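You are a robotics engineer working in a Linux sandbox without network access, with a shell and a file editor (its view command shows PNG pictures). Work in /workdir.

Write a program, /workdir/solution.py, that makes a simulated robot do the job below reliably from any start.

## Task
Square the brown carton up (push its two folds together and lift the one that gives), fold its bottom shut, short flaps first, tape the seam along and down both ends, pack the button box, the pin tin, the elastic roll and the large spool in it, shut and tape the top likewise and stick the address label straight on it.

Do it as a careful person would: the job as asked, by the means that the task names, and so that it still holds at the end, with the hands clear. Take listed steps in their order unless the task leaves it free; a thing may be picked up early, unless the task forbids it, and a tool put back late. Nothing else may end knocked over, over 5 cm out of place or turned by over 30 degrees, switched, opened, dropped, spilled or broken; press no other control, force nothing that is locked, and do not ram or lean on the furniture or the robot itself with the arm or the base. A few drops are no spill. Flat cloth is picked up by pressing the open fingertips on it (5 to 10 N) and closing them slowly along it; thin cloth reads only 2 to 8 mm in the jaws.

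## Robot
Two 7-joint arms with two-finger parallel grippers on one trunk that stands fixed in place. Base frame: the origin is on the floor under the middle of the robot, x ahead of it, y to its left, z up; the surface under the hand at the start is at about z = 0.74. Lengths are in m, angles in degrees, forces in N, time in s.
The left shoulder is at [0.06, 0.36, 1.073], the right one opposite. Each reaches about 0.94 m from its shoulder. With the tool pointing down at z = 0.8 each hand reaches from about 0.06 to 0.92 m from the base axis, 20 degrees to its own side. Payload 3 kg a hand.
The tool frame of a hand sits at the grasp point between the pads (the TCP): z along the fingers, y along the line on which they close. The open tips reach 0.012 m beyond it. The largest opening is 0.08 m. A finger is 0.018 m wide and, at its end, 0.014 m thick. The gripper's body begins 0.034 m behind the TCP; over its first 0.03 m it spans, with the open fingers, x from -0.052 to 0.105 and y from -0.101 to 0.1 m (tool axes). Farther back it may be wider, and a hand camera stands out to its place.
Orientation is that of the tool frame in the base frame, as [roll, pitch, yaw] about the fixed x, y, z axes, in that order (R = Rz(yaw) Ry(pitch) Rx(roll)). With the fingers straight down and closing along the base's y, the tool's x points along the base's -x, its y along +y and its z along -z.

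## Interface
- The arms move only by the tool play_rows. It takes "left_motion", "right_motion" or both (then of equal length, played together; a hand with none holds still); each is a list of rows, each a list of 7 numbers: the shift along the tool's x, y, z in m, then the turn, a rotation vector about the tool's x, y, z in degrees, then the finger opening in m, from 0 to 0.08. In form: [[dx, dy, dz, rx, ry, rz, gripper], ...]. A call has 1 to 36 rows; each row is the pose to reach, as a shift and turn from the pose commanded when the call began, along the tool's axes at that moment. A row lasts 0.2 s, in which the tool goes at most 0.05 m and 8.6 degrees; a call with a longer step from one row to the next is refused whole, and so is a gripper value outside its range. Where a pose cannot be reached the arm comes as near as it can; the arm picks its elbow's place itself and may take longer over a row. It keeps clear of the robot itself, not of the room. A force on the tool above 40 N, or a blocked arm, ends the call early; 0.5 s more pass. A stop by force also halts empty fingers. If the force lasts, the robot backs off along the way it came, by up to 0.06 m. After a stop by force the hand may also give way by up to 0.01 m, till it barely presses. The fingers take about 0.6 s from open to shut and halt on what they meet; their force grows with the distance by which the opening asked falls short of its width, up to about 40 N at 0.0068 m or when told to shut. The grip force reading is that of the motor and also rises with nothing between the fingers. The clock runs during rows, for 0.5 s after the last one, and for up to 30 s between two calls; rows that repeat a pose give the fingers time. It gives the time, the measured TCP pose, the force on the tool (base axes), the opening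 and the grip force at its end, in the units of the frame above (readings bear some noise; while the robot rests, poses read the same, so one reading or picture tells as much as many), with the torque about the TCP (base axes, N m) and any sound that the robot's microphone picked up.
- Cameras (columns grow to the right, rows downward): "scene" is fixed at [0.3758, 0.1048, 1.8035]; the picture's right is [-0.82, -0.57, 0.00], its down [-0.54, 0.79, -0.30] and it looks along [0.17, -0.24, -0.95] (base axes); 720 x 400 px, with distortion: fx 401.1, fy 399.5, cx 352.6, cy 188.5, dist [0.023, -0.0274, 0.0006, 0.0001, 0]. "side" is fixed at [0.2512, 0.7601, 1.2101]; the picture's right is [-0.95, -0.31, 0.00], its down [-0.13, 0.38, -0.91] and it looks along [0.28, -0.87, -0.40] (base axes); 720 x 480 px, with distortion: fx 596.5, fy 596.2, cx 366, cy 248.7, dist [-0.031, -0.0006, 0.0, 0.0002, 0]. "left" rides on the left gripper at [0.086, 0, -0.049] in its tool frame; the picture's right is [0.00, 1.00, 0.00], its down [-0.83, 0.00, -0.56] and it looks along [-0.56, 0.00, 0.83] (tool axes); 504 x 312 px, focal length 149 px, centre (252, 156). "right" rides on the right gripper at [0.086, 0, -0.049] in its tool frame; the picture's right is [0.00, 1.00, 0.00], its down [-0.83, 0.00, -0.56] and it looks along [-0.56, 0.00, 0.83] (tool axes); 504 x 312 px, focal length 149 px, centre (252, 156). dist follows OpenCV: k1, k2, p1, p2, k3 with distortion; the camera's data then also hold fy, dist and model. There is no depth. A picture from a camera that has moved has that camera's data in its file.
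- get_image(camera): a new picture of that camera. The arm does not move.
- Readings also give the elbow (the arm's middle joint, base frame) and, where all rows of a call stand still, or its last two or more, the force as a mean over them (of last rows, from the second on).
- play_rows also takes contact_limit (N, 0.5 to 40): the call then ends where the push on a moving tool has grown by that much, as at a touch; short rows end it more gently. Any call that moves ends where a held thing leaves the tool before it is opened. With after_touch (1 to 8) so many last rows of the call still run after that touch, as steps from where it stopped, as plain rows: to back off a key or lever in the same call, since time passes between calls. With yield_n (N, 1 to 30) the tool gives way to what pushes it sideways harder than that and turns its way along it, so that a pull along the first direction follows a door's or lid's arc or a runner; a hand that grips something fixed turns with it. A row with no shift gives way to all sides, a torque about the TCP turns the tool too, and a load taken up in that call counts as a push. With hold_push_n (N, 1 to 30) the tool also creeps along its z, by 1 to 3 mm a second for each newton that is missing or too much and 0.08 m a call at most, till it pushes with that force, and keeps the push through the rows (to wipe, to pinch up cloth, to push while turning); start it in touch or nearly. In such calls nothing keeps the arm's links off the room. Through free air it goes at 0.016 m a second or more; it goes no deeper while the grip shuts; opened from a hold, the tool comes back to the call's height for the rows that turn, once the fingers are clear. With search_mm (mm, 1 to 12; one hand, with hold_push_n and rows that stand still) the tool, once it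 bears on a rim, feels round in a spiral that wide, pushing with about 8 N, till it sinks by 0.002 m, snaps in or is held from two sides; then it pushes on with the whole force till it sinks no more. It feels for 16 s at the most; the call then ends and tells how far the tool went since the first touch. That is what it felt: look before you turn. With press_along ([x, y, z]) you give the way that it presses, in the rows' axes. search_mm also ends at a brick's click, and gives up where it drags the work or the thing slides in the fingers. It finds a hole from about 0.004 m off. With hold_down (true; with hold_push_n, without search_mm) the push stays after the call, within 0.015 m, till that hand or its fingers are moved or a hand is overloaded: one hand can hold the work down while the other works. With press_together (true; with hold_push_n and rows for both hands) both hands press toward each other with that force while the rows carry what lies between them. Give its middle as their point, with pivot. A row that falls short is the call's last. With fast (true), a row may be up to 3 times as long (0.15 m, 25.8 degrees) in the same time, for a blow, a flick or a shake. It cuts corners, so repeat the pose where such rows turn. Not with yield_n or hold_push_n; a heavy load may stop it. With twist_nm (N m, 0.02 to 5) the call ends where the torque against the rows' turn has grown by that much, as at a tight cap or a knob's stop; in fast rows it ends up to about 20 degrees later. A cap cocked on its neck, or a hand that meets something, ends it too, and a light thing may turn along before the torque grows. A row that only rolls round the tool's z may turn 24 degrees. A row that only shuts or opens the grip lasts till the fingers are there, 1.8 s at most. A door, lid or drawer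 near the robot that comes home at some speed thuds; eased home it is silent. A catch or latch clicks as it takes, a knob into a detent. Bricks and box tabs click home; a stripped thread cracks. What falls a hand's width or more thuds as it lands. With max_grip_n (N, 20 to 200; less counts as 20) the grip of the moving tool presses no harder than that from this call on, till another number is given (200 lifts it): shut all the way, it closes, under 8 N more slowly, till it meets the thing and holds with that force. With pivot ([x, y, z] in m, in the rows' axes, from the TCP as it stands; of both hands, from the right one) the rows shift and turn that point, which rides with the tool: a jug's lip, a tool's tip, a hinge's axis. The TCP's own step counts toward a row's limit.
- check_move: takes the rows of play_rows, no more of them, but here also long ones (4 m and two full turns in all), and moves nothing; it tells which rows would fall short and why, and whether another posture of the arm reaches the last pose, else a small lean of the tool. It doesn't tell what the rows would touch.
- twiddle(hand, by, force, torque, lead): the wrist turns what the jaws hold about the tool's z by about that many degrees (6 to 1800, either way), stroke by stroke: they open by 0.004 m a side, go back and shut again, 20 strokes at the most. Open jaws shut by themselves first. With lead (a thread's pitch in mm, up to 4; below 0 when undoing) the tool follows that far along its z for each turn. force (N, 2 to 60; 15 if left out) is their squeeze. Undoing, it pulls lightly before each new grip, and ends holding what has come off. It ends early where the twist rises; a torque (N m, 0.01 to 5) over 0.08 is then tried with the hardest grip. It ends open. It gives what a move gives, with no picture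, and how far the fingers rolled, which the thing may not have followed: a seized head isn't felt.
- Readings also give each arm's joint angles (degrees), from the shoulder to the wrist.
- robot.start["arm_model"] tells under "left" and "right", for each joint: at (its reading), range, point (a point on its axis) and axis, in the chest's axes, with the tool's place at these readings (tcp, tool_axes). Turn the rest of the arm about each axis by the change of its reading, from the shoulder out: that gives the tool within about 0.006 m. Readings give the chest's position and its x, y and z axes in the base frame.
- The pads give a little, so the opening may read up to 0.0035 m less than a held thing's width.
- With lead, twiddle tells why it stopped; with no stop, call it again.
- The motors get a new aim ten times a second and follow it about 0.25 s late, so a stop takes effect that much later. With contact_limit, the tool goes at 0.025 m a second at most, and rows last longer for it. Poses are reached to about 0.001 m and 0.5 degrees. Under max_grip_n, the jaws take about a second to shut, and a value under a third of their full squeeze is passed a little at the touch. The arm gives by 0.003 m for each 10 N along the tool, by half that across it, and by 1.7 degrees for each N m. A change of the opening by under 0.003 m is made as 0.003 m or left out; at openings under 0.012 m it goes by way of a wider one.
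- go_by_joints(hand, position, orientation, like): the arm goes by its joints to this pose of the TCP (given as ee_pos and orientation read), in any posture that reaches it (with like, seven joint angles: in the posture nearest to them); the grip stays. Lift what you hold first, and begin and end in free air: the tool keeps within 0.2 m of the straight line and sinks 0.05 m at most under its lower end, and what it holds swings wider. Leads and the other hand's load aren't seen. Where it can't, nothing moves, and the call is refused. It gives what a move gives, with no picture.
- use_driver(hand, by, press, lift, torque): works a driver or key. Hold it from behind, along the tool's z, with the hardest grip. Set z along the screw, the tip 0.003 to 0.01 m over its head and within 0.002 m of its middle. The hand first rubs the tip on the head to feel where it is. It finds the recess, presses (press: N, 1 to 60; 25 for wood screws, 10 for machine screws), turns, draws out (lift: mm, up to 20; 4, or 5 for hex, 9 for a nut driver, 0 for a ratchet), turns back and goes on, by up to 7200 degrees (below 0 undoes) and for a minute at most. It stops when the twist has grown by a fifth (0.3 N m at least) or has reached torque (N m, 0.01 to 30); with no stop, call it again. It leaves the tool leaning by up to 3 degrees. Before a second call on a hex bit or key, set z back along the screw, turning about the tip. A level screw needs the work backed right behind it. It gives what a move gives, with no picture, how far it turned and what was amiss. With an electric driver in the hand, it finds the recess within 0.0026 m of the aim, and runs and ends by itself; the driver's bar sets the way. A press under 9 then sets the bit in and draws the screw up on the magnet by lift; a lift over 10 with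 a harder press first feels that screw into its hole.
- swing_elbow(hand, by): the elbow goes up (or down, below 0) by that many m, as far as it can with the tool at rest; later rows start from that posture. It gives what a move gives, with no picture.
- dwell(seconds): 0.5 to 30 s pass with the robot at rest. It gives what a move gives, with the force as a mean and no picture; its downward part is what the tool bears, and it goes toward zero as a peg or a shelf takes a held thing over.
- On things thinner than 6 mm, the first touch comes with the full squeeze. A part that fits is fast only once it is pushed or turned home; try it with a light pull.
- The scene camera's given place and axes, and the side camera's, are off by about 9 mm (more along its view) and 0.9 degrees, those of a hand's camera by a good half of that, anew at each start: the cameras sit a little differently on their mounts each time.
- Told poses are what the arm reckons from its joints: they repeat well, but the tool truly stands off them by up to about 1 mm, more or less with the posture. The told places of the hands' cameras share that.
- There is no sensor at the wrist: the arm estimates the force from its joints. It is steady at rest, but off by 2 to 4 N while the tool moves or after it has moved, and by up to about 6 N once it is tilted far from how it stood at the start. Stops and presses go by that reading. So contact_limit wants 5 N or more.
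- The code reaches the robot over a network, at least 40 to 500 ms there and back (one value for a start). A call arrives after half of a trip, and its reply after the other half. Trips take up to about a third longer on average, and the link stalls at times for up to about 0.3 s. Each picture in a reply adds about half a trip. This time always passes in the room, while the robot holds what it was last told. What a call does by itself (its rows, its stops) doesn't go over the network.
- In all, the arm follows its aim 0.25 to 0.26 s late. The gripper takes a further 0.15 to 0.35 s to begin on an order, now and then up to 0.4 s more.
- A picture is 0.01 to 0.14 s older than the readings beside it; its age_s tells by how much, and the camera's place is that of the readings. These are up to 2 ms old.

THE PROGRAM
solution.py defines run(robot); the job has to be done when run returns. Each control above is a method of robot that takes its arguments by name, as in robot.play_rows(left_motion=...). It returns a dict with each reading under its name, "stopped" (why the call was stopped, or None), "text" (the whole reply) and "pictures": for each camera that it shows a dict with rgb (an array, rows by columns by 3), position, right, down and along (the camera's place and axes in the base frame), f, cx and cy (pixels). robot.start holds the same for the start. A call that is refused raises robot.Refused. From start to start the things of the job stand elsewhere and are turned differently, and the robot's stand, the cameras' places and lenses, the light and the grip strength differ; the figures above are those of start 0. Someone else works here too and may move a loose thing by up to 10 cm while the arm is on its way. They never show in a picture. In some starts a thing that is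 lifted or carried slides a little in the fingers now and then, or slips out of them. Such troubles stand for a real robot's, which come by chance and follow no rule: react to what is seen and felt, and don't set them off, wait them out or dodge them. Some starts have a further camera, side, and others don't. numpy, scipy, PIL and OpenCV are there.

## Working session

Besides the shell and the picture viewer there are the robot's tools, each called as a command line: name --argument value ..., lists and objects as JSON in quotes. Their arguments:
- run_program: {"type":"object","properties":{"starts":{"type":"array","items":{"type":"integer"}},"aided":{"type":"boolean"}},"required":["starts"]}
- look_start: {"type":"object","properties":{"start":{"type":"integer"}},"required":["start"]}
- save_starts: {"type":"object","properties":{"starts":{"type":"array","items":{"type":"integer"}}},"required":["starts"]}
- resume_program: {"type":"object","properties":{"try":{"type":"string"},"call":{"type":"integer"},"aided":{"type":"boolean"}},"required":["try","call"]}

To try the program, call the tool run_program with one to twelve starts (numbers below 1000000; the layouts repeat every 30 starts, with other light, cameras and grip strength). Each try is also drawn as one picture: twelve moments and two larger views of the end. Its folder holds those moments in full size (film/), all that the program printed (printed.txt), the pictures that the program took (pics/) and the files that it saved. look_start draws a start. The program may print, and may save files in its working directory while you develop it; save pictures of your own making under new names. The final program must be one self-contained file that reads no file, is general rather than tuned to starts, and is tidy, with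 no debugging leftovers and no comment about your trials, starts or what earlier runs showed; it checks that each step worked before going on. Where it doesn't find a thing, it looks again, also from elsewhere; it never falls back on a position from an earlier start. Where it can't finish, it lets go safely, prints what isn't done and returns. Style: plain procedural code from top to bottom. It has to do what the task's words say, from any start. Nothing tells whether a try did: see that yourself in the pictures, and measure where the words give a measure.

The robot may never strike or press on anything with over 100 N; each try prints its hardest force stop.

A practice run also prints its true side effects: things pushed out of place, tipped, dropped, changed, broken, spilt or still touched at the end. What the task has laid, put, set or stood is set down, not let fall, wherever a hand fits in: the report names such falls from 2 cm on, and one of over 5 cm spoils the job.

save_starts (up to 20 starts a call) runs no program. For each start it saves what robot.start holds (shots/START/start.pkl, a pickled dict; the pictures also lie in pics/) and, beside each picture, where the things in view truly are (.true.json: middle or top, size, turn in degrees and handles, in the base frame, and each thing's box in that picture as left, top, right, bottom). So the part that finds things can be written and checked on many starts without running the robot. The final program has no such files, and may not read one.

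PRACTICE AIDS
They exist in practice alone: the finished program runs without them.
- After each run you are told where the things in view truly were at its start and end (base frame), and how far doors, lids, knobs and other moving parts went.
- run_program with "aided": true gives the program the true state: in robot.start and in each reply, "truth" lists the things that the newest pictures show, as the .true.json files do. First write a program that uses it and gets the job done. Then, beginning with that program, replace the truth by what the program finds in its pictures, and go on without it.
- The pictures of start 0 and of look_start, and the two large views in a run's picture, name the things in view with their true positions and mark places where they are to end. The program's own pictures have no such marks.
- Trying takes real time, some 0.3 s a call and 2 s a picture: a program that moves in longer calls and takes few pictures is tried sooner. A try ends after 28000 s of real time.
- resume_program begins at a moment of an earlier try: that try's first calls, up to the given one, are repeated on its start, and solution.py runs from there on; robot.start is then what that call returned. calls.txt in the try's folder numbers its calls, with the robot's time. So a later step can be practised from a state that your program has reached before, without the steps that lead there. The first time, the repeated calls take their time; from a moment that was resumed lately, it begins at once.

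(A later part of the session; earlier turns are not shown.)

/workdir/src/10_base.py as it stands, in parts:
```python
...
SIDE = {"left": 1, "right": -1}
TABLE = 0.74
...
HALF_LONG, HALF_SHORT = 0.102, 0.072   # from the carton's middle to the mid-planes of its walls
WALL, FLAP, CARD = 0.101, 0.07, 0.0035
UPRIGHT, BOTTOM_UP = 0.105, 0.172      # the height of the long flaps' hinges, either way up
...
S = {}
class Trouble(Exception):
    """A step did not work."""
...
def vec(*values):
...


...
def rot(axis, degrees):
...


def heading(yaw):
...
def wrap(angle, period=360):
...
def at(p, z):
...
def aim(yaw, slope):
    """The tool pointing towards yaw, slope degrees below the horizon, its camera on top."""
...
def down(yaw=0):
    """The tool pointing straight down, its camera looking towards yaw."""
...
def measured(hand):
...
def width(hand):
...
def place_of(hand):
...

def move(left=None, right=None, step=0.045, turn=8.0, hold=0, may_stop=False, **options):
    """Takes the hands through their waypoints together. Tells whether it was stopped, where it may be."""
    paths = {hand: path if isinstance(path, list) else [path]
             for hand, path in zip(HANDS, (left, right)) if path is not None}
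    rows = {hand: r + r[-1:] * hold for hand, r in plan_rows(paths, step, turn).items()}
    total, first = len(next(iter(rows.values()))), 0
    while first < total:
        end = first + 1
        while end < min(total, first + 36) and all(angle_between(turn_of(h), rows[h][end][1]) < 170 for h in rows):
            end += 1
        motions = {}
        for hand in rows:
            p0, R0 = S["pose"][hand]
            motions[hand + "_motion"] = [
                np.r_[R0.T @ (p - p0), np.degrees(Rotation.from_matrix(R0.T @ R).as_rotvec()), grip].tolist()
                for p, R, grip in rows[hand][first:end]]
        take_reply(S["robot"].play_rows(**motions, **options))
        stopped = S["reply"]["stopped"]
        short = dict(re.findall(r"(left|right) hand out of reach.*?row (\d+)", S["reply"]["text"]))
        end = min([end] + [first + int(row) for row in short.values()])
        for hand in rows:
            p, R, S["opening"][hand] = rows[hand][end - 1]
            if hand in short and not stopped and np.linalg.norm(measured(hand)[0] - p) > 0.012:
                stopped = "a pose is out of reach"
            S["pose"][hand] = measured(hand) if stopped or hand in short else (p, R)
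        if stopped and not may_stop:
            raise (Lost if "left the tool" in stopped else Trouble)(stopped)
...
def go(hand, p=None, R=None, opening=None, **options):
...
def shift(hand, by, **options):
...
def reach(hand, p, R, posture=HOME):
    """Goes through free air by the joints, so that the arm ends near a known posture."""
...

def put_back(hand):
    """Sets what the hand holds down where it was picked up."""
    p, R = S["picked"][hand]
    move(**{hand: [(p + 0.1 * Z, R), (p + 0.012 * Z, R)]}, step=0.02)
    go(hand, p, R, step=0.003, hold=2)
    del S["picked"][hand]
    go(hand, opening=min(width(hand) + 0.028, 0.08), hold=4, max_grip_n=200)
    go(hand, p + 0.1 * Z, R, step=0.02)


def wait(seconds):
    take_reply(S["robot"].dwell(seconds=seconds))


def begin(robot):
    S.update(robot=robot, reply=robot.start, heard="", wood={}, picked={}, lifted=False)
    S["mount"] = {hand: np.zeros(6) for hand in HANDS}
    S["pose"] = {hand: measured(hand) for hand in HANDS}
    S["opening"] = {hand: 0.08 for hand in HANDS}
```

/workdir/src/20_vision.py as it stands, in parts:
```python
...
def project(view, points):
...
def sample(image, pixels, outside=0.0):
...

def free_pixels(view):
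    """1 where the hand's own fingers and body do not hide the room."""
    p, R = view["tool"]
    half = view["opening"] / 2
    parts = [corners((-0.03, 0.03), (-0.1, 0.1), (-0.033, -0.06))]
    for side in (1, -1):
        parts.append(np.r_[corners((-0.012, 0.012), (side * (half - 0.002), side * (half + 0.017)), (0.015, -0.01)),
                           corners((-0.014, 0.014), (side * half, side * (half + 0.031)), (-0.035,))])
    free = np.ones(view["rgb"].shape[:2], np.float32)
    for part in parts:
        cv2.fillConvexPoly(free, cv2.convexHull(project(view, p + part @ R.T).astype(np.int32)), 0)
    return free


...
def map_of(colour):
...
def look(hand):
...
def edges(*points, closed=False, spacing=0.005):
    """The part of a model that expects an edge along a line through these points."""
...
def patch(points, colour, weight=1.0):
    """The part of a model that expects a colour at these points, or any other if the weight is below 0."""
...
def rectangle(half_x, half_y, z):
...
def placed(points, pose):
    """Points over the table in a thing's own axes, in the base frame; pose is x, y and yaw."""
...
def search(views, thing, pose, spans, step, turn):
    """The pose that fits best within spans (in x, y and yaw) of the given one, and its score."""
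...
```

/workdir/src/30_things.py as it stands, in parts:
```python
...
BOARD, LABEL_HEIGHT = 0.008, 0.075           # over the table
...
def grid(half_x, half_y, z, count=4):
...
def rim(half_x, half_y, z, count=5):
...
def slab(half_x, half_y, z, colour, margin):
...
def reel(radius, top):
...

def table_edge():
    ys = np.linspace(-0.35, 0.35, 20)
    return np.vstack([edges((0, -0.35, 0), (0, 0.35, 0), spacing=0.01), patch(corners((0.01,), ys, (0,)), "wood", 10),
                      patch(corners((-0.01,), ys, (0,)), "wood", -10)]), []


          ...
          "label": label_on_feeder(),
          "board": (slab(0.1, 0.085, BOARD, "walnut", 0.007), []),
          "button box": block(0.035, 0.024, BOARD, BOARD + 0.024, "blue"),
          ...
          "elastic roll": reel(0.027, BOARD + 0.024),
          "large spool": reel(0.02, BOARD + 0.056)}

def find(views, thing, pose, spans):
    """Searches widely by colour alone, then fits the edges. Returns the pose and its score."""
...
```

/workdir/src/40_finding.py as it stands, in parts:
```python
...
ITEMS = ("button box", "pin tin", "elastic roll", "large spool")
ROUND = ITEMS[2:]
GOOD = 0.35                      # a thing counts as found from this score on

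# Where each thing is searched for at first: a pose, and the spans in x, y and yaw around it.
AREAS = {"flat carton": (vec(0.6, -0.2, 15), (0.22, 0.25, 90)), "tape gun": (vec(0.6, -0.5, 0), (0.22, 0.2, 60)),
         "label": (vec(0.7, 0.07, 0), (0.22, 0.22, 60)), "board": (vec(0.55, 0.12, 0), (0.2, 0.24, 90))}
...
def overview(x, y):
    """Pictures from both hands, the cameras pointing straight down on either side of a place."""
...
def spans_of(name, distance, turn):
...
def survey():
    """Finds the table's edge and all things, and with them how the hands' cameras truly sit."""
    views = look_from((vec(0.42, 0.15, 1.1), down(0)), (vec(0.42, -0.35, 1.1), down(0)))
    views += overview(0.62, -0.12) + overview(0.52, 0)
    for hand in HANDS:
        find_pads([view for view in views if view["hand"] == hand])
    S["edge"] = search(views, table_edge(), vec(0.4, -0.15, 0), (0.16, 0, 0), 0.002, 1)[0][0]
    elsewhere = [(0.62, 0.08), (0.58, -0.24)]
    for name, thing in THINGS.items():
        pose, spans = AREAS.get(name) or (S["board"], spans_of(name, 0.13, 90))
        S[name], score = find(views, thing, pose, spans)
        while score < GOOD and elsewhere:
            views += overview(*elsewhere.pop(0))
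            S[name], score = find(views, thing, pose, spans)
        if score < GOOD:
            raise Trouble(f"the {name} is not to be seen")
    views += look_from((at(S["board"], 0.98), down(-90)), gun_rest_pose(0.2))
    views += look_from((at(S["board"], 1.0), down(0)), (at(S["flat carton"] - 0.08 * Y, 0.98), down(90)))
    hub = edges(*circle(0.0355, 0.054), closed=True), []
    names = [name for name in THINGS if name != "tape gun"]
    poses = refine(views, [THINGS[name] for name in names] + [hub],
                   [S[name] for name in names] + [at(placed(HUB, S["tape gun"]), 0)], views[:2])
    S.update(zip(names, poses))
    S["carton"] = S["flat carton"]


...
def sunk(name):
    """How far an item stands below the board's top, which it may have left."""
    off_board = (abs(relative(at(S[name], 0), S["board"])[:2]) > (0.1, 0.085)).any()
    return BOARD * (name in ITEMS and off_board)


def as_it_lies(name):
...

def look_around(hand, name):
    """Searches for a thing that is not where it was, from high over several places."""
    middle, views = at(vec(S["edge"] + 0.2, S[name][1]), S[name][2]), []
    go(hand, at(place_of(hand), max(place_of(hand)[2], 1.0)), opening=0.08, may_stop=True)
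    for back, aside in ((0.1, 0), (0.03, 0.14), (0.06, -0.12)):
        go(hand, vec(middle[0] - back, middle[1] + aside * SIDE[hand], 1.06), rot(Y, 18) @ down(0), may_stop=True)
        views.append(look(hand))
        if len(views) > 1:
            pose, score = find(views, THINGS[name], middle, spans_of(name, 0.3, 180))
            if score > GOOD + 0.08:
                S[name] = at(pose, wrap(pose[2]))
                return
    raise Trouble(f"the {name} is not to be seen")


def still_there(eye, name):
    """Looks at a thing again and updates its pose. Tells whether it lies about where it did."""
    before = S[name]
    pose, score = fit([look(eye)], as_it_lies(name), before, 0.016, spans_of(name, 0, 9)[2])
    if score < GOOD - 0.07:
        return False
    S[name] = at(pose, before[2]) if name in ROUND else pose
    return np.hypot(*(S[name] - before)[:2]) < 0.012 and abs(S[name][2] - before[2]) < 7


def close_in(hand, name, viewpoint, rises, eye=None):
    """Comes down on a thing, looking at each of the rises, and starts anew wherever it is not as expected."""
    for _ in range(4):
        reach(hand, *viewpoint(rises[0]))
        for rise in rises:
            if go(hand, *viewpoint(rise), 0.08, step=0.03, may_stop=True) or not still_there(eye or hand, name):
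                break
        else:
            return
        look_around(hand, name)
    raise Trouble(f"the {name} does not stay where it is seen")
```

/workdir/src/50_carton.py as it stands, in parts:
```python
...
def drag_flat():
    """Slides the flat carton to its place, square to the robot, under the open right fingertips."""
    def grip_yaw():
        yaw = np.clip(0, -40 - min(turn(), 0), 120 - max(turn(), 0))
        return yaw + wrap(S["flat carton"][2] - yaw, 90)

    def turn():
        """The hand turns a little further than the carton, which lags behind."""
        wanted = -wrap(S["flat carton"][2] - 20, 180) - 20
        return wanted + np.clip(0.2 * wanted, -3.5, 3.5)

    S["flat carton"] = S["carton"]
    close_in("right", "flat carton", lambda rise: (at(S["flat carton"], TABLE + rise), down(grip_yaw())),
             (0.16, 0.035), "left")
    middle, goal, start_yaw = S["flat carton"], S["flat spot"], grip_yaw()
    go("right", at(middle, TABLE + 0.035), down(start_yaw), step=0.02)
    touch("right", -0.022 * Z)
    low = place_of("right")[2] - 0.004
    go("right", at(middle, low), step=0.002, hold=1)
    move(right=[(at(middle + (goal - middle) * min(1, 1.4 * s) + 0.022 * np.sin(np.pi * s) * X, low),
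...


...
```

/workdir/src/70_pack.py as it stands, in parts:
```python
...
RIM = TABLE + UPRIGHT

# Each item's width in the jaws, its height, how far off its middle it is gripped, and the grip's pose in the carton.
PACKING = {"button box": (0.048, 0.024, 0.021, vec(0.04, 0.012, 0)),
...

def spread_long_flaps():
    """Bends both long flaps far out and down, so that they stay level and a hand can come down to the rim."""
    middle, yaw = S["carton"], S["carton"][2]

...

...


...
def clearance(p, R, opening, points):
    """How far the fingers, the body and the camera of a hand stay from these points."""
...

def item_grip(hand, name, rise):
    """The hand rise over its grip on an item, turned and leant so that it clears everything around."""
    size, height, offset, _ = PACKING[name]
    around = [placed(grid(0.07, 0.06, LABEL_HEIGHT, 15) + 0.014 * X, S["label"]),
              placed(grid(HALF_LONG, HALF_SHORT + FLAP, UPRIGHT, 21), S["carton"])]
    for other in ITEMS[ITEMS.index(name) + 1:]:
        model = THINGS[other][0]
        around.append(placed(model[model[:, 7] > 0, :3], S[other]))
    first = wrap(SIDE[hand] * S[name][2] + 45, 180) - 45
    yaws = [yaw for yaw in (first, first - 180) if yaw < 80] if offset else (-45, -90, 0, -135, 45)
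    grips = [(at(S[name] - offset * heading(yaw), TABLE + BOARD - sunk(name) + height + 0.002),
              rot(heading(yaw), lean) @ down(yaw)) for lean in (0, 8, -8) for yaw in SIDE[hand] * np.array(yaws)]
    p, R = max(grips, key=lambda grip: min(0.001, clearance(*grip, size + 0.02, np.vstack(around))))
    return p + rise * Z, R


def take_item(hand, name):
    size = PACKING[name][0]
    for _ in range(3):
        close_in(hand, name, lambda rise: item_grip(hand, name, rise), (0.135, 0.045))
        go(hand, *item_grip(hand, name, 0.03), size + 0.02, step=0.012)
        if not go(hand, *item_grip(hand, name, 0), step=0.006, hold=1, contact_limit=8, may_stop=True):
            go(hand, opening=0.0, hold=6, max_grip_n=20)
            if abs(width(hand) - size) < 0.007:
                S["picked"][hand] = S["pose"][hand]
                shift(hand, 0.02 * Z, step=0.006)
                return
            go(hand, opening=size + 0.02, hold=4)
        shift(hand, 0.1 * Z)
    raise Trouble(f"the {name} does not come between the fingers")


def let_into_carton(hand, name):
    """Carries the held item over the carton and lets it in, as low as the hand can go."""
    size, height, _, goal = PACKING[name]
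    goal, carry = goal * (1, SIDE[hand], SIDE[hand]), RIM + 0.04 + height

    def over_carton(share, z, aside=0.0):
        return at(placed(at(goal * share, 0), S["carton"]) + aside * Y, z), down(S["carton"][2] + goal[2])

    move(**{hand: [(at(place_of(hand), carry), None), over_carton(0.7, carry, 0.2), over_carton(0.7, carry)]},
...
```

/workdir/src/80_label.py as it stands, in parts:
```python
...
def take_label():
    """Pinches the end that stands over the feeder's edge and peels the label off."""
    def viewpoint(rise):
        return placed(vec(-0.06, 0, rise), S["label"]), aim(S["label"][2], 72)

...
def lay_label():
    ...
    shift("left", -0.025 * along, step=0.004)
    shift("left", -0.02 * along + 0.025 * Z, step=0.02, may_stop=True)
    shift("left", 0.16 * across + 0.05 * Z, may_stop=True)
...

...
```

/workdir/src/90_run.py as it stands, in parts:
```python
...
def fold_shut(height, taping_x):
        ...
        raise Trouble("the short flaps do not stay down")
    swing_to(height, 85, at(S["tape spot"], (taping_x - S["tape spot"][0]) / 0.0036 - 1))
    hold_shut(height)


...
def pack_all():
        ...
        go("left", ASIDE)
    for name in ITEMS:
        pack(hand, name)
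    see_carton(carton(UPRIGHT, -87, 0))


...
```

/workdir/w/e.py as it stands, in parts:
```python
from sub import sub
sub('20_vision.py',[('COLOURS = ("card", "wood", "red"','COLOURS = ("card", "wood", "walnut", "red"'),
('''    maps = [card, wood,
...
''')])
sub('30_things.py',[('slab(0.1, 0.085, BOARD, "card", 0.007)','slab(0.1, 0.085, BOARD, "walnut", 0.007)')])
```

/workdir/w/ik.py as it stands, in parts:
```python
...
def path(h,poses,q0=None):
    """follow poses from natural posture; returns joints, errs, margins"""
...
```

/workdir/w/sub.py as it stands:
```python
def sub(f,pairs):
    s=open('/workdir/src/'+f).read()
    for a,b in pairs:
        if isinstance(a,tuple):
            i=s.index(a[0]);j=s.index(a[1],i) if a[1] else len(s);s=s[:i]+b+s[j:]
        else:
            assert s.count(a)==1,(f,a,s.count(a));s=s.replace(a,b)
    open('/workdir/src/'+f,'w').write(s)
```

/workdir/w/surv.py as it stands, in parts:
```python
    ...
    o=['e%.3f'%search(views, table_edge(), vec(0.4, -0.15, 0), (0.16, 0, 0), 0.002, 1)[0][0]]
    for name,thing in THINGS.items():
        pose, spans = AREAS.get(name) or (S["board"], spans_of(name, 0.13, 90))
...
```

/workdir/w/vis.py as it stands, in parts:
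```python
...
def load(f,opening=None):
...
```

View /workdir/w/a.png

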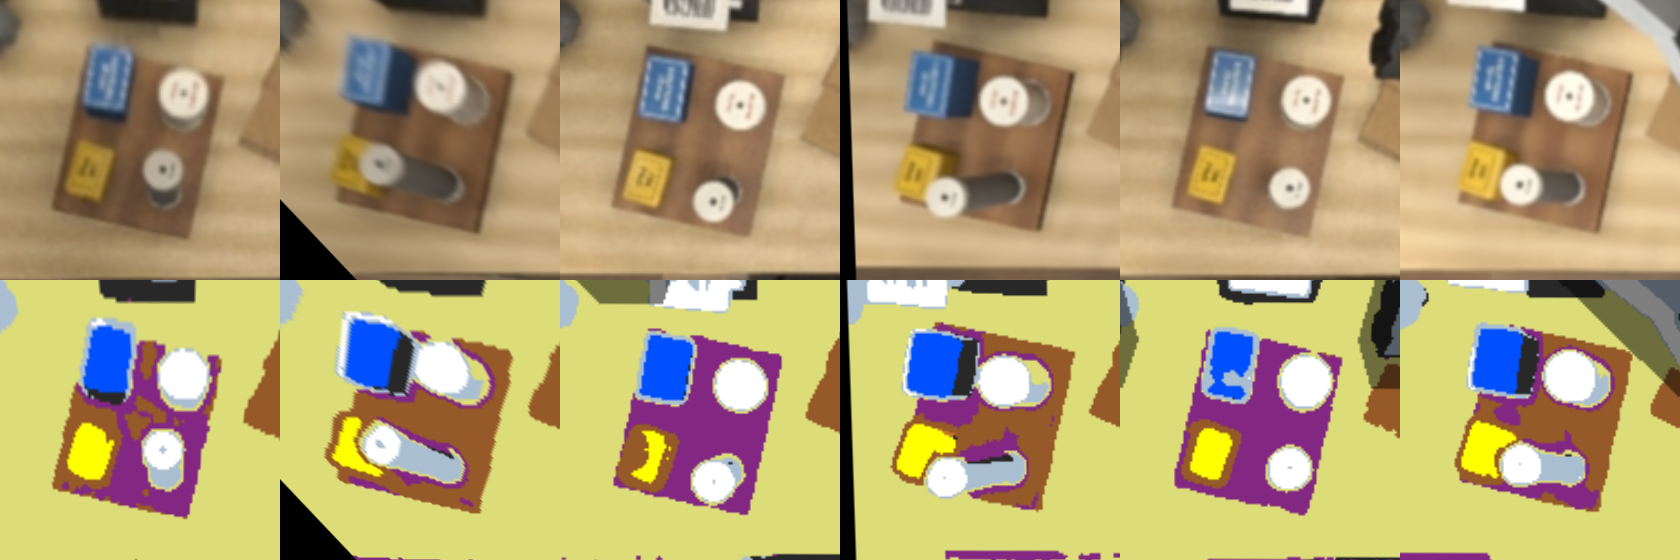

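```bash
cd /workdir; cat > /tmp/e2.py <<'E'
import sys;sys.path.insert(0,'/workdir/w')
from sub import sub
sub('30_things.py',[
('def table_edge():','''def board():
    return np.vstack([slab(0.1, 0.085, BOARD, "walnut", 0.007), patch(rim(0.093, 0.078, BOARD, 7), "wood", -15),
                      patch(rim(0.107, 0.092, BOARD, 7), "wood", 15)]), []


def lying_reel(radius, length):
    """A reel on its side, its axis along y."""
    arc = np.array([radius * rot(Y, angle) @ Z for angle in range(-90, 91, 30)]) + (BOARD + radius) * Z
    end, side = length / 2 * Y, (radius - 0.001) * X
    return np.vstack([edges(*(arc + end)), edges(*(arc - end)),
                      *[edges(*(way * side + (BOARD + radius) * Z + np.outer((1, -1), end))) for way in (1, -1)],
                      patch(np.vstack([arc[2:5] + share * end for share in (-0.8, -0.3, 0.3, 0.8)]), "grey", 25),
                      patch(rim(radius + 0.008, length / 2 + 0.009, BOARD + radius), "grey", -25)]), []


def table_edge():'''),
('(slab(0.1, 0.085, BOARD, "walnut", 0.007), []),','board(),'),
('''reel(0.02, BOARD + 0.056)}''','''reel(0.02, BOARD + 0.056),
          "fallen spool": lying_reel(0.02, 0.056)}'''),
])
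E
python /tmp/e2.py; sed -i 's/    for name,thing in THINGS.items():/    for name,thing in list(THINGS.items())[:8]:/' w/surv.py
(python w/surv.py 0 80 > w/s0.txt &  python w/surv.py 1 80 > w/s1.txt; wait); cat w/s0.txt w/s1.txt | awk '{printf "%s:%s ",$1,$6}'
```

```text
46:boa57 41:boa54 37:boa60 35:boa52 33:boa50(6) 7:boa58 28:boa57 20:boa54 1:boa55 2:boa53 43:boa50 39:boa49 36:boa55 34:boa59 32:boa48 6:boa61 21:boa57 16:boa45 0:boa58 17:boa60 
```

```bash
cd /workdir; for d in runs/08[1-6]_start*; do [ -f $d/log.txt ] && python - $d <<'E'
import sys,re
L=open(sys.argv[1]+'/log.txt').read().split('\n');o=[]
for i,l in enumerate(L):
    if 'look_around:' in l and not any('look_around:' in x for x in L[max(0,i-3):i]):
        p=[x for x in L[max(0,i-3):i] if x.strip()];o.append(l.split()[0]+(' slip' if 'left the tool' in p[-1] else ' '+' '.join(p[-1].split()[:10])[:75]))
if o: print(sys.argv[1][5:],o)
E
done
```

```text
081_start0 ['#23 FIT flat carton close_in [ 0.589 -0.223 0.052] s=0.31 err=9.4,-2.7,0.1°', '#33 FIT flat carton close_in [ 0.59 -0.223 0.091] s=0.31 err=9.5,-2.8,0.1°', '#43 FIT flat carton close_in [ 0.589 -0.223 0.051] s=0.32 err=9.4,-2.7,0.1°', '#53 FIT flat carton close_in [ 0.59 -0.223 0.167] s=0.30 err=9.7,-2.7,0.2°', '#63 FIT flat carton close_in [ 0.589 -0.223 0.028] s=0.31 err=9.5,-2.7,0.0°', '#73 FIT flat carton close_in [ 0.59 -0.223 0.081] s=0.30 err=9.7,-2.6,0.1°']
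081_start2 ['#20 FIT flat carton close_in [ 0.685 -0.197 13.498] s=0.29 err=8.4,-0.8,-0.5°', '#30 FIT flat carton close_in [ 0.685 -0.196 13.573] s=0.30 err=8.1,-0.5,-0.4°', '#40 FIT flat carton close_in [ 0.684 -0.197 13.777] s=0.32 err=7.4,-0.9,-0.2°', '#50 FIT flat carton close_in [ 0.686 -0.196 13.485] s=0.29 err=8.6,-0.4,-0.5°', '#60 FIT flat carton close_in [ 0.684 -0.197 13.74 ] s=0.31', '#70 FIT flat carton close_in [ 0.684 -0.197 13.633] s=0.30 err=7.4,-1.0,-0.4°']
081_start20 ['#20 FIT flat carton close_in [ 0.489 -0.222 0.085] s=0.27 err=9.0,-2.4,0.1°', '#30 FIT flat carton close_in [ 0.49 -0.222 0.057] s=0.26 err=9.5,-2.4,0.1°', '#40 FIT flat carton close_in [ 0.489 -0.222 0.076] s=0.27 err=9.1,-2.4,0.1°', '#50 FIT flat carton close_in [ 0.489 -0.222 0.028] s=0.28 err=9.2,-2.1,0.0°', '#60 FIT flat carton close_in [ 0.489 -0.222 0.053] s=0.28 err=8.9,-2.1,0.1°', '#70 FIT flat carton close_in [ 0.49 -0.222 0.207] s=0.27 err=9.9,-2.3,0.2°']
081_start28 ['#18 FIT flat carton close_in [ 0.497 -0.199 19.865] s=0.28 err=-0.7,-2.3,-0.1°', '#26 FIT flat carton close_in [ 0.497 -0.199 199.851] s=0.26 err=-0.6,-2.3,-0.1°', '#34 FIT flat carton close_in [ 0.498 -0.199 379.873] s=0.28 err=-0.4,-2.7,-0.1°', '#42 FIT flat carton close_in [ 0.497 -0.199 559.888] s=0.26 err=-0.6,-2.4,-0.1°', '#50 FIT flat carton close_in [ 0.497 -0.199 739.833] s=0.27 err=-0.5,-2.4,-0.2°', '#58 FIT flat carton close_in [ 0.497 -0.199 739.884] s=0.30 err=-0.6,-2.7,-0.1°']
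081_start6 ['#34 FIT flat carton close_in [ 0.405 -0.265 7.475] s=0.26 err=8.0,-4.7,1.5°', '#44 FIT flat carton close_in [ 0.406 -0.265 7.623] s=0.27 err=8.4,-4.6,1.6°', '#54 FIT flat carton close_in [ 0.406 -0.266 7.758] s=0.25 err=8.8,-4.9,1.8°', '#64 FIT flat carton close_in [ 0.406 -0.265 7.585] s=0.25 err=8.4,-4.7,1.6°', '#74 FIT flat carton close_in [ 0.406 -0.266 -172.042] s=0.26 err=8.6,-5.2,2.0°', '#84 FIT flat carton close_in [ 0.406 -0.266 -172.085] s=0.25 err=8.5,-4.9,1.9°']
081_start7 ['#20 FIT flat carton close_in [ 0.711 -0.322 46.079] s=0.32 err=9.2,4.6,0.1°']
084_start7 ['#218 FIT button box still_there [ 0.586 0.036 94.481] s=0.34 err=0.2,12.2,0.5°', '#257 FIT elastic roll still_there [ 0.686 0.052 89.903] s=0.33 err=2.2,-0.3,-0.1', '#267 FIT elastic roll still_there [ 0.686 0.052 89.908] s=0.29 err=2.2,-0.3,-0.1', '#277 FIT elastic roll still_there [ 0.686 0.052 89.943] s=0.31 err=2.2,-0.3,-0.1', '#301 FIT large spool still_there [ 0.685 -0.05 89.766] s=0.25 err=0.8,0.5,-0.2°', '#311 FIT large spool still_there [ 0.685 -0.051 89.808] s=0.25 err=0.7,0.3,-0.2°', '#321 FIT large spool still_there [ 0.685 -0.051 89.736] s=0.26 err=0.8,0.1,-0.3°', '#331 FIT large spool still_there [ 0.685 -0.051 89.742] s=0.25 err=0.7,0.2,-0.3°']
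086_start32 ['#210 slip', '#255 slip']
086_start33 ['#181 slip']
086_start39 ['#113 FIT tape gun still_there [ 0.718 -0.571 0.142] s=0.52 err=1.0,0.1,0.1°', '#205 slip', '#220 slip', '#231 FIT button box still_there [ 0.581 0.027 89.7 ] s=0.54', '#253 FIT pin tin still_there [ 0.619 -0.001 91.499] s=0.75 err=-1.0,-2.0,0.5°', '#283 slip']
```

```bash
cd /workdir; for d in runs/08[1-6]_start*; do [ -f $d/log.txt ] && python - $d <<'E'
import sys,re,numpy as np
o=[];C=None;fn=''
for l in open(sys.argv[1]+'/log.txt'):
    m=re.match(r'#(\d+) t=\d+ (\w+):',l)
    if m: fn=m.group(2);n=m.group(1)
    if not fn or fn in('take_item','let_into_carton','take_gun','tape_seam','roll','put_back','take_label','lay_label'): 
        c=re.search(r' C\[([^]]*)\]',l);C=np.array(c.group(1).split(','),float) if c else C
        continue
    for name,p in re.findall(r'~(\w+)\[([^]]*)\]',l):
        if int(n)<200 or name=='gun': o.append(f'#{n} {fn} {name}[{p}]')
    c=re.search(r' C\[([^]]*)\]',l)
    if c:
        c=np.array(c.group(1).split(','),float)
        if C is not None and np.linalg.norm(c-C)>0.015 and fn in('reach','rest','look_from','close_in','overview'): o.append(f'#{n} {fn} carton {np.round(c-C,3)}')
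        C=c
if o: print(sys.argv[1][5:],o[:5])
E
done | cut -c1-300; grep -n "tape gun" runs/086_start39/log.txt | head -8 | cut -c1-110
```

```text
081_start1 ['#40 reach carton [-0.005 -0.115  0.   ]', '#118 roll_on_wall gun[0.843,-0.285,0.965]', '#122 roll_on_wall gun[0.838,-0.285,0.965]', '#123 roll_on_wall gun[0.838,-0.285,0.982]', '#128 roll_on_wall gun[0.833,-0.284,1.004]']
081_start16 ['#25 rest gun[0.629,-0.424,0.769]', '#40 rest gun[0.631,-0.425,0.769]']
084_start0 ['#121 roll_on_wall gun[0.802,-0.186,0.968]', '#123 roll_on_wall gun[0.801,-0.186,0.985]', '#124 roll_on_wall gun[0.801,-0.186,1.008]', '#131 roll_on_wall gun[0.326,-0.216,0.974]', '#134 roll_on_wall gun[0.327,-0.215,0.96]']
084_start1 ['#29 reach carton [-0.022  0.007  0.   ]', '#119 roll_on_wall gun[0.843,-0.229,0.967]', '#120 roll_on_wall gun[0.843,-0.228,0.985]', '#121 roll_on_wall gun[0.843,-0.229,1.007]', '#128 roll_on_wall gun[0.369,-0.169,0.972]']
084_start20 ['#121 roll_on_wall gun[0.752,-0.138,0.968]', '#122 roll_on_wall gun[0.752,-0.138,0.986]', '#124 roll_on_wall gun[0.749,-0.138,0.986]', '#125 roll_on_wall gun[0.749,-0.138,1.007]', '#132 roll_on_wall gun[0.296,-0.277,0.974]']
084_start21 ['#121 roll_on_wall gun[0.807,-0.255,0.967]', '#122 roll_on_wall gun[0.807,-0.256,0.984]', '#124 roll_on_wall gun[0.806,-0.256,1.006]', '#132 roll_on_wall gun[0.331,-0.288,0.975]', '#134 roll_on_wall gun[0.332,-0.287,0.961]']
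084_start28 ['#121 roll_on_wall gun[0.75,-0.144,0.968]', '#122 roll_on_wall gun[0.75,-0.145,0.985]', '#123 roll_on_wall gun[0.75,-0.145,1.007]', '#130 roll_on_wall gun[0.292,-0.272,0.973]', '#133 roll_on_wall gun[0.293,-0.271,0.959]']
084_start7 ['#148 roll_on_wall gun[0.848,-0.289,0.966]', '#150 roll_on_wall gun[0.847,-0.289,0.983]', '#151 roll_on_wall gun[0.845,-0.289,0.984]', '#153 roll_on_wall gun[0.844,-0.288,1.005]', '#161 roll_on_wall gun[0.375,-0.225,0.973]']
086_start33 ['#55 rest gun[0.591,-0.443,0.769]']
086_start36 ['#56 reach carton [-0.017  0.053  0.119]']
086_start39 ['#33 square_up tin[0.626,0.001,0.758]']
086_start41 ['#44 reach carton [-0.134 -0.105  0.   ]', '#55 rest gun[0.61,-0.449,0.769]']
5:   FIT tape gun find [ 0.726 -0.583 -0.543] s=0.59 err=? C[0.658,-0.248,0.742] -107/0 Wb=178 Wl=2
14:   SURVEY edge 0.488  flat carton -0.6,-2.0,0.7° | tape gun 9.2,-11.9,-0.5° | label -0.6,-1.3,-0.6° | board
109:   FIT tape gun still_there [ 0.718 -0.571  0.142] s=0.52 err=1.0,0.1,0.1° C[0.631,-0.131,0.861] 173/90 Bb
113:   FIT tape gun find [ 0.717 -0.571  0.094] s=0.39 err=-0.1,-0.0,0.1° C[0.631,-0.131,0.861] 173/90 Bb=90 B
115:   FIT tape gun find [ 0.717 -0.571  0.302] s=0.46 err=0.3,0.2,0.3° C[0.631,-0.131,0.861] 173/90 Bb=90 Bf=
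118:   FIT tape gun still_there [ 0.718 -0.571  0.195] s=0.55 err=0.9,-0.1,0.2° C[0.631,-0.131,0.861] 173/90 B
120:   FIT tape gun still_there [ 0.718 -0.572 -0.068] s=0.75 err=1.4,-0.5,-0.1° C[0.631,-0.131,0.861] 173/90 
394:   FIT tape gun still_there [ 0.718 -0.57   0.387] s=0.55 err=1.1,-0.5,0.4° C[0.633,-0.136,0.792] -7/90 Bb
```

```bash
cd /workdir; python - <<'E'
import pickle,glob,numpy as np
for k in (32,33,34,35,36,37,39,41):
    a=pickle.load(open(f'runs/086_start{k}/cp_1.pkl','rb'))['_truth'];b=pickle.load(open(f'runs/086_start{k}/cp_4.pkl','rb'))['_truth']
    print(k,[(n,(np.array(b[n]['centre'])-a[n]['centre']).round(3).tolist(),b[n]['yaw']-a[n]['yaw']) for n in a if 'carton' not in n and n in b and 'centre' in a[n] and np.abs(np.array(b[n]['centre'])-a[n]['centre']).max()>0.0012])
E
grep -n "#3[0-4] " runs/086_start39/log.txt | sed 's/ j\[[^]]*\] e[0-9.]*//g; s/ [BWT][blrf]=[-0-9]*//g'| cut -c1-230;  grep -n "#4[2-4] " runs/086_start41/log.txt | sed 's/ j\[[^]]*\] e[0-9.]*//g; s/ [BT][blrf]=[-0-9]*//g'| cut -c1-230
```

```text
32 []
33 [('red tape gun', [0.0, -0.004, 0.0], 0.0)]
34 []
35 []
36 []
37 []
39 [('pin tin', [0.03, 0.003, 0.0], 5.0), ('large spool', [0.0, 0.002, 0.0], 0.0)]
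41 [('red tape gun', [0.001, -0.003, 0.0], 0.0)]
30:#30 t=52 reach:215 R[ 0.554 -0.607 1.08 ] F[ 0 0 -1] w80.2  C[0.599,-0.2,0.742] -91/0
32:#33 t=58 square_up:894 L[ 0.596 -0.081 0.784] F[ 1 -2 -1] w0.0 R[ 0.595 -0.464 0.786] F[ 0 1 -1] w0.0  C[0.599,-0.2,0.742] -91/0 ~tin[0.626,0.001,0.758]/-90/0
33:#34 t=59 square_up:896 L[ 0.596 -0.081 0.754] F[ 1 -1 0] w0.0 R[ 0.595 -0.464 0.755] F[ 0 -1 1] w0.0  C[0.599,-0.2,0.742] -91/0
41:#42 t=104 rest:734 L[0.461 0.118 1.08 ] F[0 0 0] w80.0 R[ 0.46 -0.562 1.079] F[-1 0 -1] w79.4  Wl=84 Wb=96 Wr=84
42:#43 t=107 reach:215 L[0.46 0.117 1.08 ] F[-1 -1 1] w80.0  Wl=84 Wb=96 Wr=84
43:#44 t=110 reach:215 R[ 0.461 -0.563 1.08 ] F[ 1 0 -1] w79.4  Wl=84 Wb=96 Wr=84
```

```bash
cd /workdir; cat > /tmp/e3.py <<'E'
import sys;sys.path.insert(0,'/workdir/w')
from sub import sub
sub('10_base.py',[
('''        short = dict(re.findall(''','''        slip = re.search(r"row (\\d+) \\((left|right) hand\\): the held thing left", S["reply"]["text"])
        if slip and slip[2] not in S["picked"] and not S["lifted"]:
            # A flap has slid off the fingers, as it may.
            S["pose"].update({hand: measured(hand) for hand in rows})
            return move(**{hand: rows[hand][first + int(slip[1]) - 1:] for hand in rows}, step=0.045, turn=8.0,
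                        may_stop=may_stop, **options)
        short = dict(re.findall('''.replace(', step=0.045, turn=8.0,\n                        may_stop',', may_stop')),
(('def put_back(hand):','def wait('),'''def put_back(hand):
    """Sets what the hand holds down where it was picked up."""
    p, R = S["picked"][hand]
    move(**{hand: [(p + 0.1 * Z, R), (p + 0.03 * Z, R)]}, step=0.02)
    go(hand, p, R, step=0.003, hold=1, contact_limit=10, may_stop=True)
    del S["picked"][hand]
    go(hand, opening=min(width(hand) + 0.028, 0.08), hold=4, max_grip_n=200)
    go(hand, p + 0.1 * Z, R, step=0.02)


'''),
('wood={}, picked={}, lifted=False)','wood={}, picked={}, lifted=False, waiting=list(ITEMS))'),
])
sub('20_vision.py',[
('''    for part in parts:
        cv2.fillConvexPoly(free, cv2.convexHull(project(view, p + part @ R.T).astype(np.int32)), 0)
    return free
''','''    for part in parts:
        free[spanned(view, p + part @ R.T)] = 0
    return free
'''),
('def free_pixels(view):','''def spanned(view, points):
    """The pixels that a convex body with these corners covers."""
    hull = cv2.convexHull(project(view, points).astype(np.int32))
    return cv2.fillConvexPoly(np.zeros(view["rgb"].shape[:2], np.uint8), hull, 1) > 0


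def free_pixels(view):'''),
])
sub('40_finding.py',[
('''    for name, thing in THINGS.items():
        pose, spans = AREAS.get(name) or (S["board"], spans_of(name, 0.13, 90))
        S[name], score = find(views, thing, pose, spans)
        while score < GOOD and elsewhere:
            views += overview(*elsewhere.pop(0))
            S[name], score = find(views, thing, pose, spans)
''','''    for name in (*AREAS, *ITEMS):
        pose, spans = AREAS.get(name) or (S["board"], spans_of(name, 0.13, 90))
        S[name], score = find(views, THINGS[name], pose, spans)
        while score < GOOD and elsewhere:
            views += overview(*elsewhere.pop(0))
            S[name], score = find(views, THINGS[name], pose, spans)
'''),
('names = [name for name in THINGS if name != "tape gun"]','names = [name for name in (*AREAS, *ITEMS) if name != "tape gun"]'),
('return BOARD * (name in ITEMS and off_board)','return BOARD * (name not in AREAS and off_board)'),
(('def look_around(hand, name):','def still_there('),'''def outline(name):
    model = as_it_lies(name)[0]
    return placed(model[model[:, 7] > 0, :3], S[name])


def without_others(view):
    """Blanks the open carton, the label and the items that still wait, so that none passes for the one in search."""
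    bodies = [outline(name) for name in S["waiting"] + ["label"]]
    bodies.append(placed(np.r_[rectangle(HALF_LONG, HALF_SHORT, 0), rectangle(HALF_LONG, HALF_SHORT, UPRIGHT)],
                         S["carton"]))
    for body in bodies:
        view["maps"][:, spanned(view, body)] = -1
    return view


def look_around(hand, name):
    """Searches for a thing that is not where it was, from high over several places. Tells as what it was found."""
    middle, views = at(vec(S["edge"] + 0.2, S[name][1]), S[name][2]), []
    go(hand, at(place_of(hand), max(place_of(hand)[2], 1.0)), opening=0.08, may_stop=True)
    for back, aside in ((0.1, 0), (0.03, 0.14), (0.06, -0.12)):
        go(hand, vec(middle[0] - back, middle[1] + aside * SIDE[hand], 1.06), rot(Y, 18) @ down(0), may_stop=True)
        views.append(look(hand) if name in AREAS else without_others(look(hand)))
        if len(views) > 1:
            found = {form: find(views, THINGS[form], middle, spans_of(form, 0.3, 180))
                     for form in (SPOOL if name in SPOOL else [name])}
            form = max(found, key=lambda form: found[form][1])
            pose, score = found[form]
            if score > GOOD + 0.08:
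                S[form] = at(pose, wrap(pose[2]))
                return form
    raise Trouble(f"the {name} is not to be seen")


'''),
('ROUND = ITEMS[2:]\n','ROUND = ITEMS[2:]\nSPOOL = ("large spool", "fallen spool")\n'),
(('def close_in(',None),'''def close_in(hand, name, viewpoint, rises, eye=None):
    """Comes down on a thing, looking at each of the rises, and starts anew wherever it is not as expected."""
    for _ in range(4):
        reach(hand, *viewpoint(name, rises[0]))
        for rise in rises:
            if go(hand, *viewpoint(name, rise), 0.08, step=0.03, may_stop=True) or not still_there(eye or hand, name):
                break
        else:
            return name
        name = look_around(hand, name)
    raise Trouble(f"the {name} does not stay where it is seen")
'''),
])
sub('50_carton.py',[
('lambda rise: (at(S["flat carton"], TABLE + rise), down(grip_yaw())),','lambda name, rise: (at(S[name], TABLE + rise), down(grip_yaw())),'),
])
sub('80_label.py',[
('''    def viewpoint(rise):
        return placed(vec(-0.06, 0, rise), S["label"]), aim(S["label"][2], 72)''','''    def viewpoint(name, rise):
        return placed(vec(-0.06, 0, rise), S[name]), aim(S[name][2], 72)'''),
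])
sub('70_pack.py',[
(('# Each item\'s width','\n\ndef spread'),'''# Each item's width in the jaws, its height, where it is gripped (behind its middle and below its top),
# the grip's pose in the carton, and the item's colour.
PACKING = {"button box": (0.048, 0.024, (0.012, 0.001), vec(0.046, 0.012, 0), "blue"),
           "pin tin": (0.044, 0.02, (0.012, 0.0005), vec(-0.046, 0.014, -180), "yellow"),
           "elastic roll": (0.054, 0.024, (0, 0.001), vec(-0.002, -0.022, -45), "grey"),
           "large spool": (0.04, 0.056, (0, 0.006), vec(-0.002, 0.029, -45), "grey"),
           "fallen spool": (0.056, 0.04, (0, 0.008), vec(0.003, 0.012, 0), "grey")}
'''),
(('def item_grip(',None),'''def item_grip(hand, name, rise):
    """The hand rise over its grip on an item, turned and leant so that it clears everything around."""
    size, height, (behind, below) = PACKING[name][:3]
    around = np.vstack([placed(grid(0.07, 0.06, LABEL_HEIGHT, 15) + 0.014 * X, S["label"]),
                        placed(grid(HALF_LONG, HALF_SHORT + FLAP, UPRIGHT, 21), S["carton"]),
                        *map(outline, S["waiting"])])
    first = wrap(SIDE[hand] * S[name][2] + 45, 180) - 45
    yaws = (-45, -90, 0, -135, 45) if name in ROUND else [yaw for yaw in (first, first - 180) if yaw < 80]
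    grips = [(at(S[name] - behind * heading(yaw), TABLE + BOARD - sunk(name) + height - below),
              rot(heading(yaw), lean) @ down(yaw)) for lean in (0, 8, -8) for yaw in SIDE[hand] * np.array(yaws)]
    p, R = max(grips, key=lambda grip: min(0.001, clearance(*grip, size + 0.02, around)))
    return p + rise * Z, R


def take_item(hand, name):
    """Grips an item lightly. Tells as what it was found."""
    for _ in range(3):
        name = close_in(hand, name, lambda name, rise: item_grip(hand, name, rise), (0.135, 0.045))
        size = PACKING[name][0]
        go(hand, *item_grip(hand, name, 0.03), size + 0.02, step=0.012)
        if not go(hand, *item_grip(hand, name, 0), step=0.006, hold=1, contact_limit=8, may_stop=True):
            go(hand, opening=0.0, hold=6, max_grip_n=20)
            if abs(width(hand) - size) < 0.007:
                S["picked"][hand] = S["pose"][hand]
                return name
            go(hand, opening=size + 0.02, hold=4)
        shift(hand, 0.1 * Z)
    raise Trouble(f"the {name} does not come between the fingers")


def let_into_carton(hand, name):
    """Carries the held item over the carton and lets it in, as low as the hand can go."""
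    size, height, _, goal, _ = PACKING[name]
    goal, carry = goal * (1, SIDE[hand], SIDE[hand]), RIM + 0.04 + height

    def over_carton(share, z, aside=0.0):
        return at(placed(at(goal * share, 0), S["carton"]) + aside * Y, z), down(S["carton"][2] + goal[2])

    shift(hand, 0.02 * Z, step=0.006)
    move(**{hand: [(at(place_of(hand), carry), None), over_carton(0.7, carry, 0.2), over_carton(0.7, carry)]},
         step=0.025)
    move(**{hand: [over_carton(0.7, RIM + 0.015), over_carton(1, RIM - 0.01)]}, step=0.012)
    for limit in (7, 12):
        go(hand, *over_carton(1, RIM - 0.04), step=0.003, contact_limit=limit, may_stop=True)
        if place_of(hand)[2] < RIM - 0.0325:
            break
    if place_of(hand)[2] - height > TABLE + 0.056:
        raise Trouble(f"the {name} does not go low enough into the carton")
    del S["picked"][hand]
    go(hand, opening=size + 0.006, hold=4, max_grip_n=200)
    move(**{hand: [over_carton(0.7, RIM + 0.015), over_carton(0.7, RIM + 0.055)]}, step=0.025)


def share_in_carton(hand, colour):
    """Looks into the carton from above and tells how much of its floor shows a colour."""
    over = placed(vec(0.03, 0, 0.26), S["carton"])
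    move(**{hand: [(at(place_of(hand), over[2]), None), (over, down(S["carton"][2]), 0.08)]})
    view = look(hand)
    shift(hand, 0.2 * Y)
    floor = project(view, placed(grid(HALF_LONG - 0.006, HALF_SHORT - 0.006, 0.025, 40), S["carton"]))
    return np.mean(sample(view["maps"][map_of(colour)], floor) > 0)


def pack(hand, name, shares):
    """Puts an item in the carton; shares holds how much of each colour has been seen there."""
    colour = PACKING[name][4]
    S["waiting"].remove(name)
    for _ in range(4):
        name = take_item(hand, name)
        try:
            let_into_carton(hand, name)
        except Lost:
            del S["picked"][hand]
        S[name] = at(place_of(hand), S[name][2])
        share = share_in_carton(hand, colour)
        if share > shares.get(colour, 0) + 0.03:
            shares[colour] = share
            return
        name = look_around(hand, name)
    raise Trouble(f"the {name} keeps slipping")
'''),
])
sub('90_run.py',[
('''    for name in ITEMS:
        pack(hand, name)
''','''    shares = {}
    for name in ITEMS:
        pack(hand, name, shares)
'''),
('(taping_x - S["tape spot"][0]) / 0.0036 - 1))','min(13, (taping_x - S["tape spot"][0]) / 0.0036 - 1)))'),
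])
E
python /tmp/e3.py; sed -n 128,165p src/10_base.py
```

```text
    return S["pose"][hand][1]


def take_reply(reply):
    S["reply"] = reply
    S["heard"] += " ".join(line for line in reply["text"].split("\n") if line.startswith("heard"))


def plan_rows(paths, step, turn):
    """Cuts the hands' lists of waypoints (position, orientation[, opening]) into rows of equal number."""
    now = {hand: S["pose"][hand] for hand in paths}
    opening = dict(S["opening"])
    rows = {hand: [] for hand in paths}
    for i in range(max(len(path) for path in paths.values())):
        goal, count = {}, 1
        for hand, path in paths.items():
            p, R, *grip = path[min(i, len(path) - 1)]
            goal[hand] = (now[hand][0] if p is None else p, now[hand][1] if R is None else R)
            opening[hand] = grip[0] if grip else opening[hand]
            A, B = now[hand][1], goal[hand][1]
            spin = wrist_turn(hand, A, B)
            count = max(count, np.linalg.norm(goal[hand][0] - now[hand][0]) / step,
                        (abs(spin) + angle_between(rot(Z, spin) @ A, B)) / turn)
        count = int(np.ceil(count - 1e-6))
        for hand in paths:
            rows[hand] += [blend(hand, now[hand], goal[hand], k / count) + (opening[hand],)
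                           for k in range(1, count + 1)]
        now = goal
    return rows


def move(left=None, right=None, step=0.045, turn=8.0, hold=0, may_stop=False, **options):
    """Takes the hands through their waypoints together. Tells whether it was stopped, where it may be."""
    paths = {hand: path if isinstance(path, list) else [path]
             for hand, path in zip(HANDS, (left, right)) if path is not None}
    rows = {hand: r + r[-1:] * hold for hand, r in plan_rows(paths, step, turn).items()}
    total, first = len(next(iter(rows.values()))), 0
    while first < total:
```

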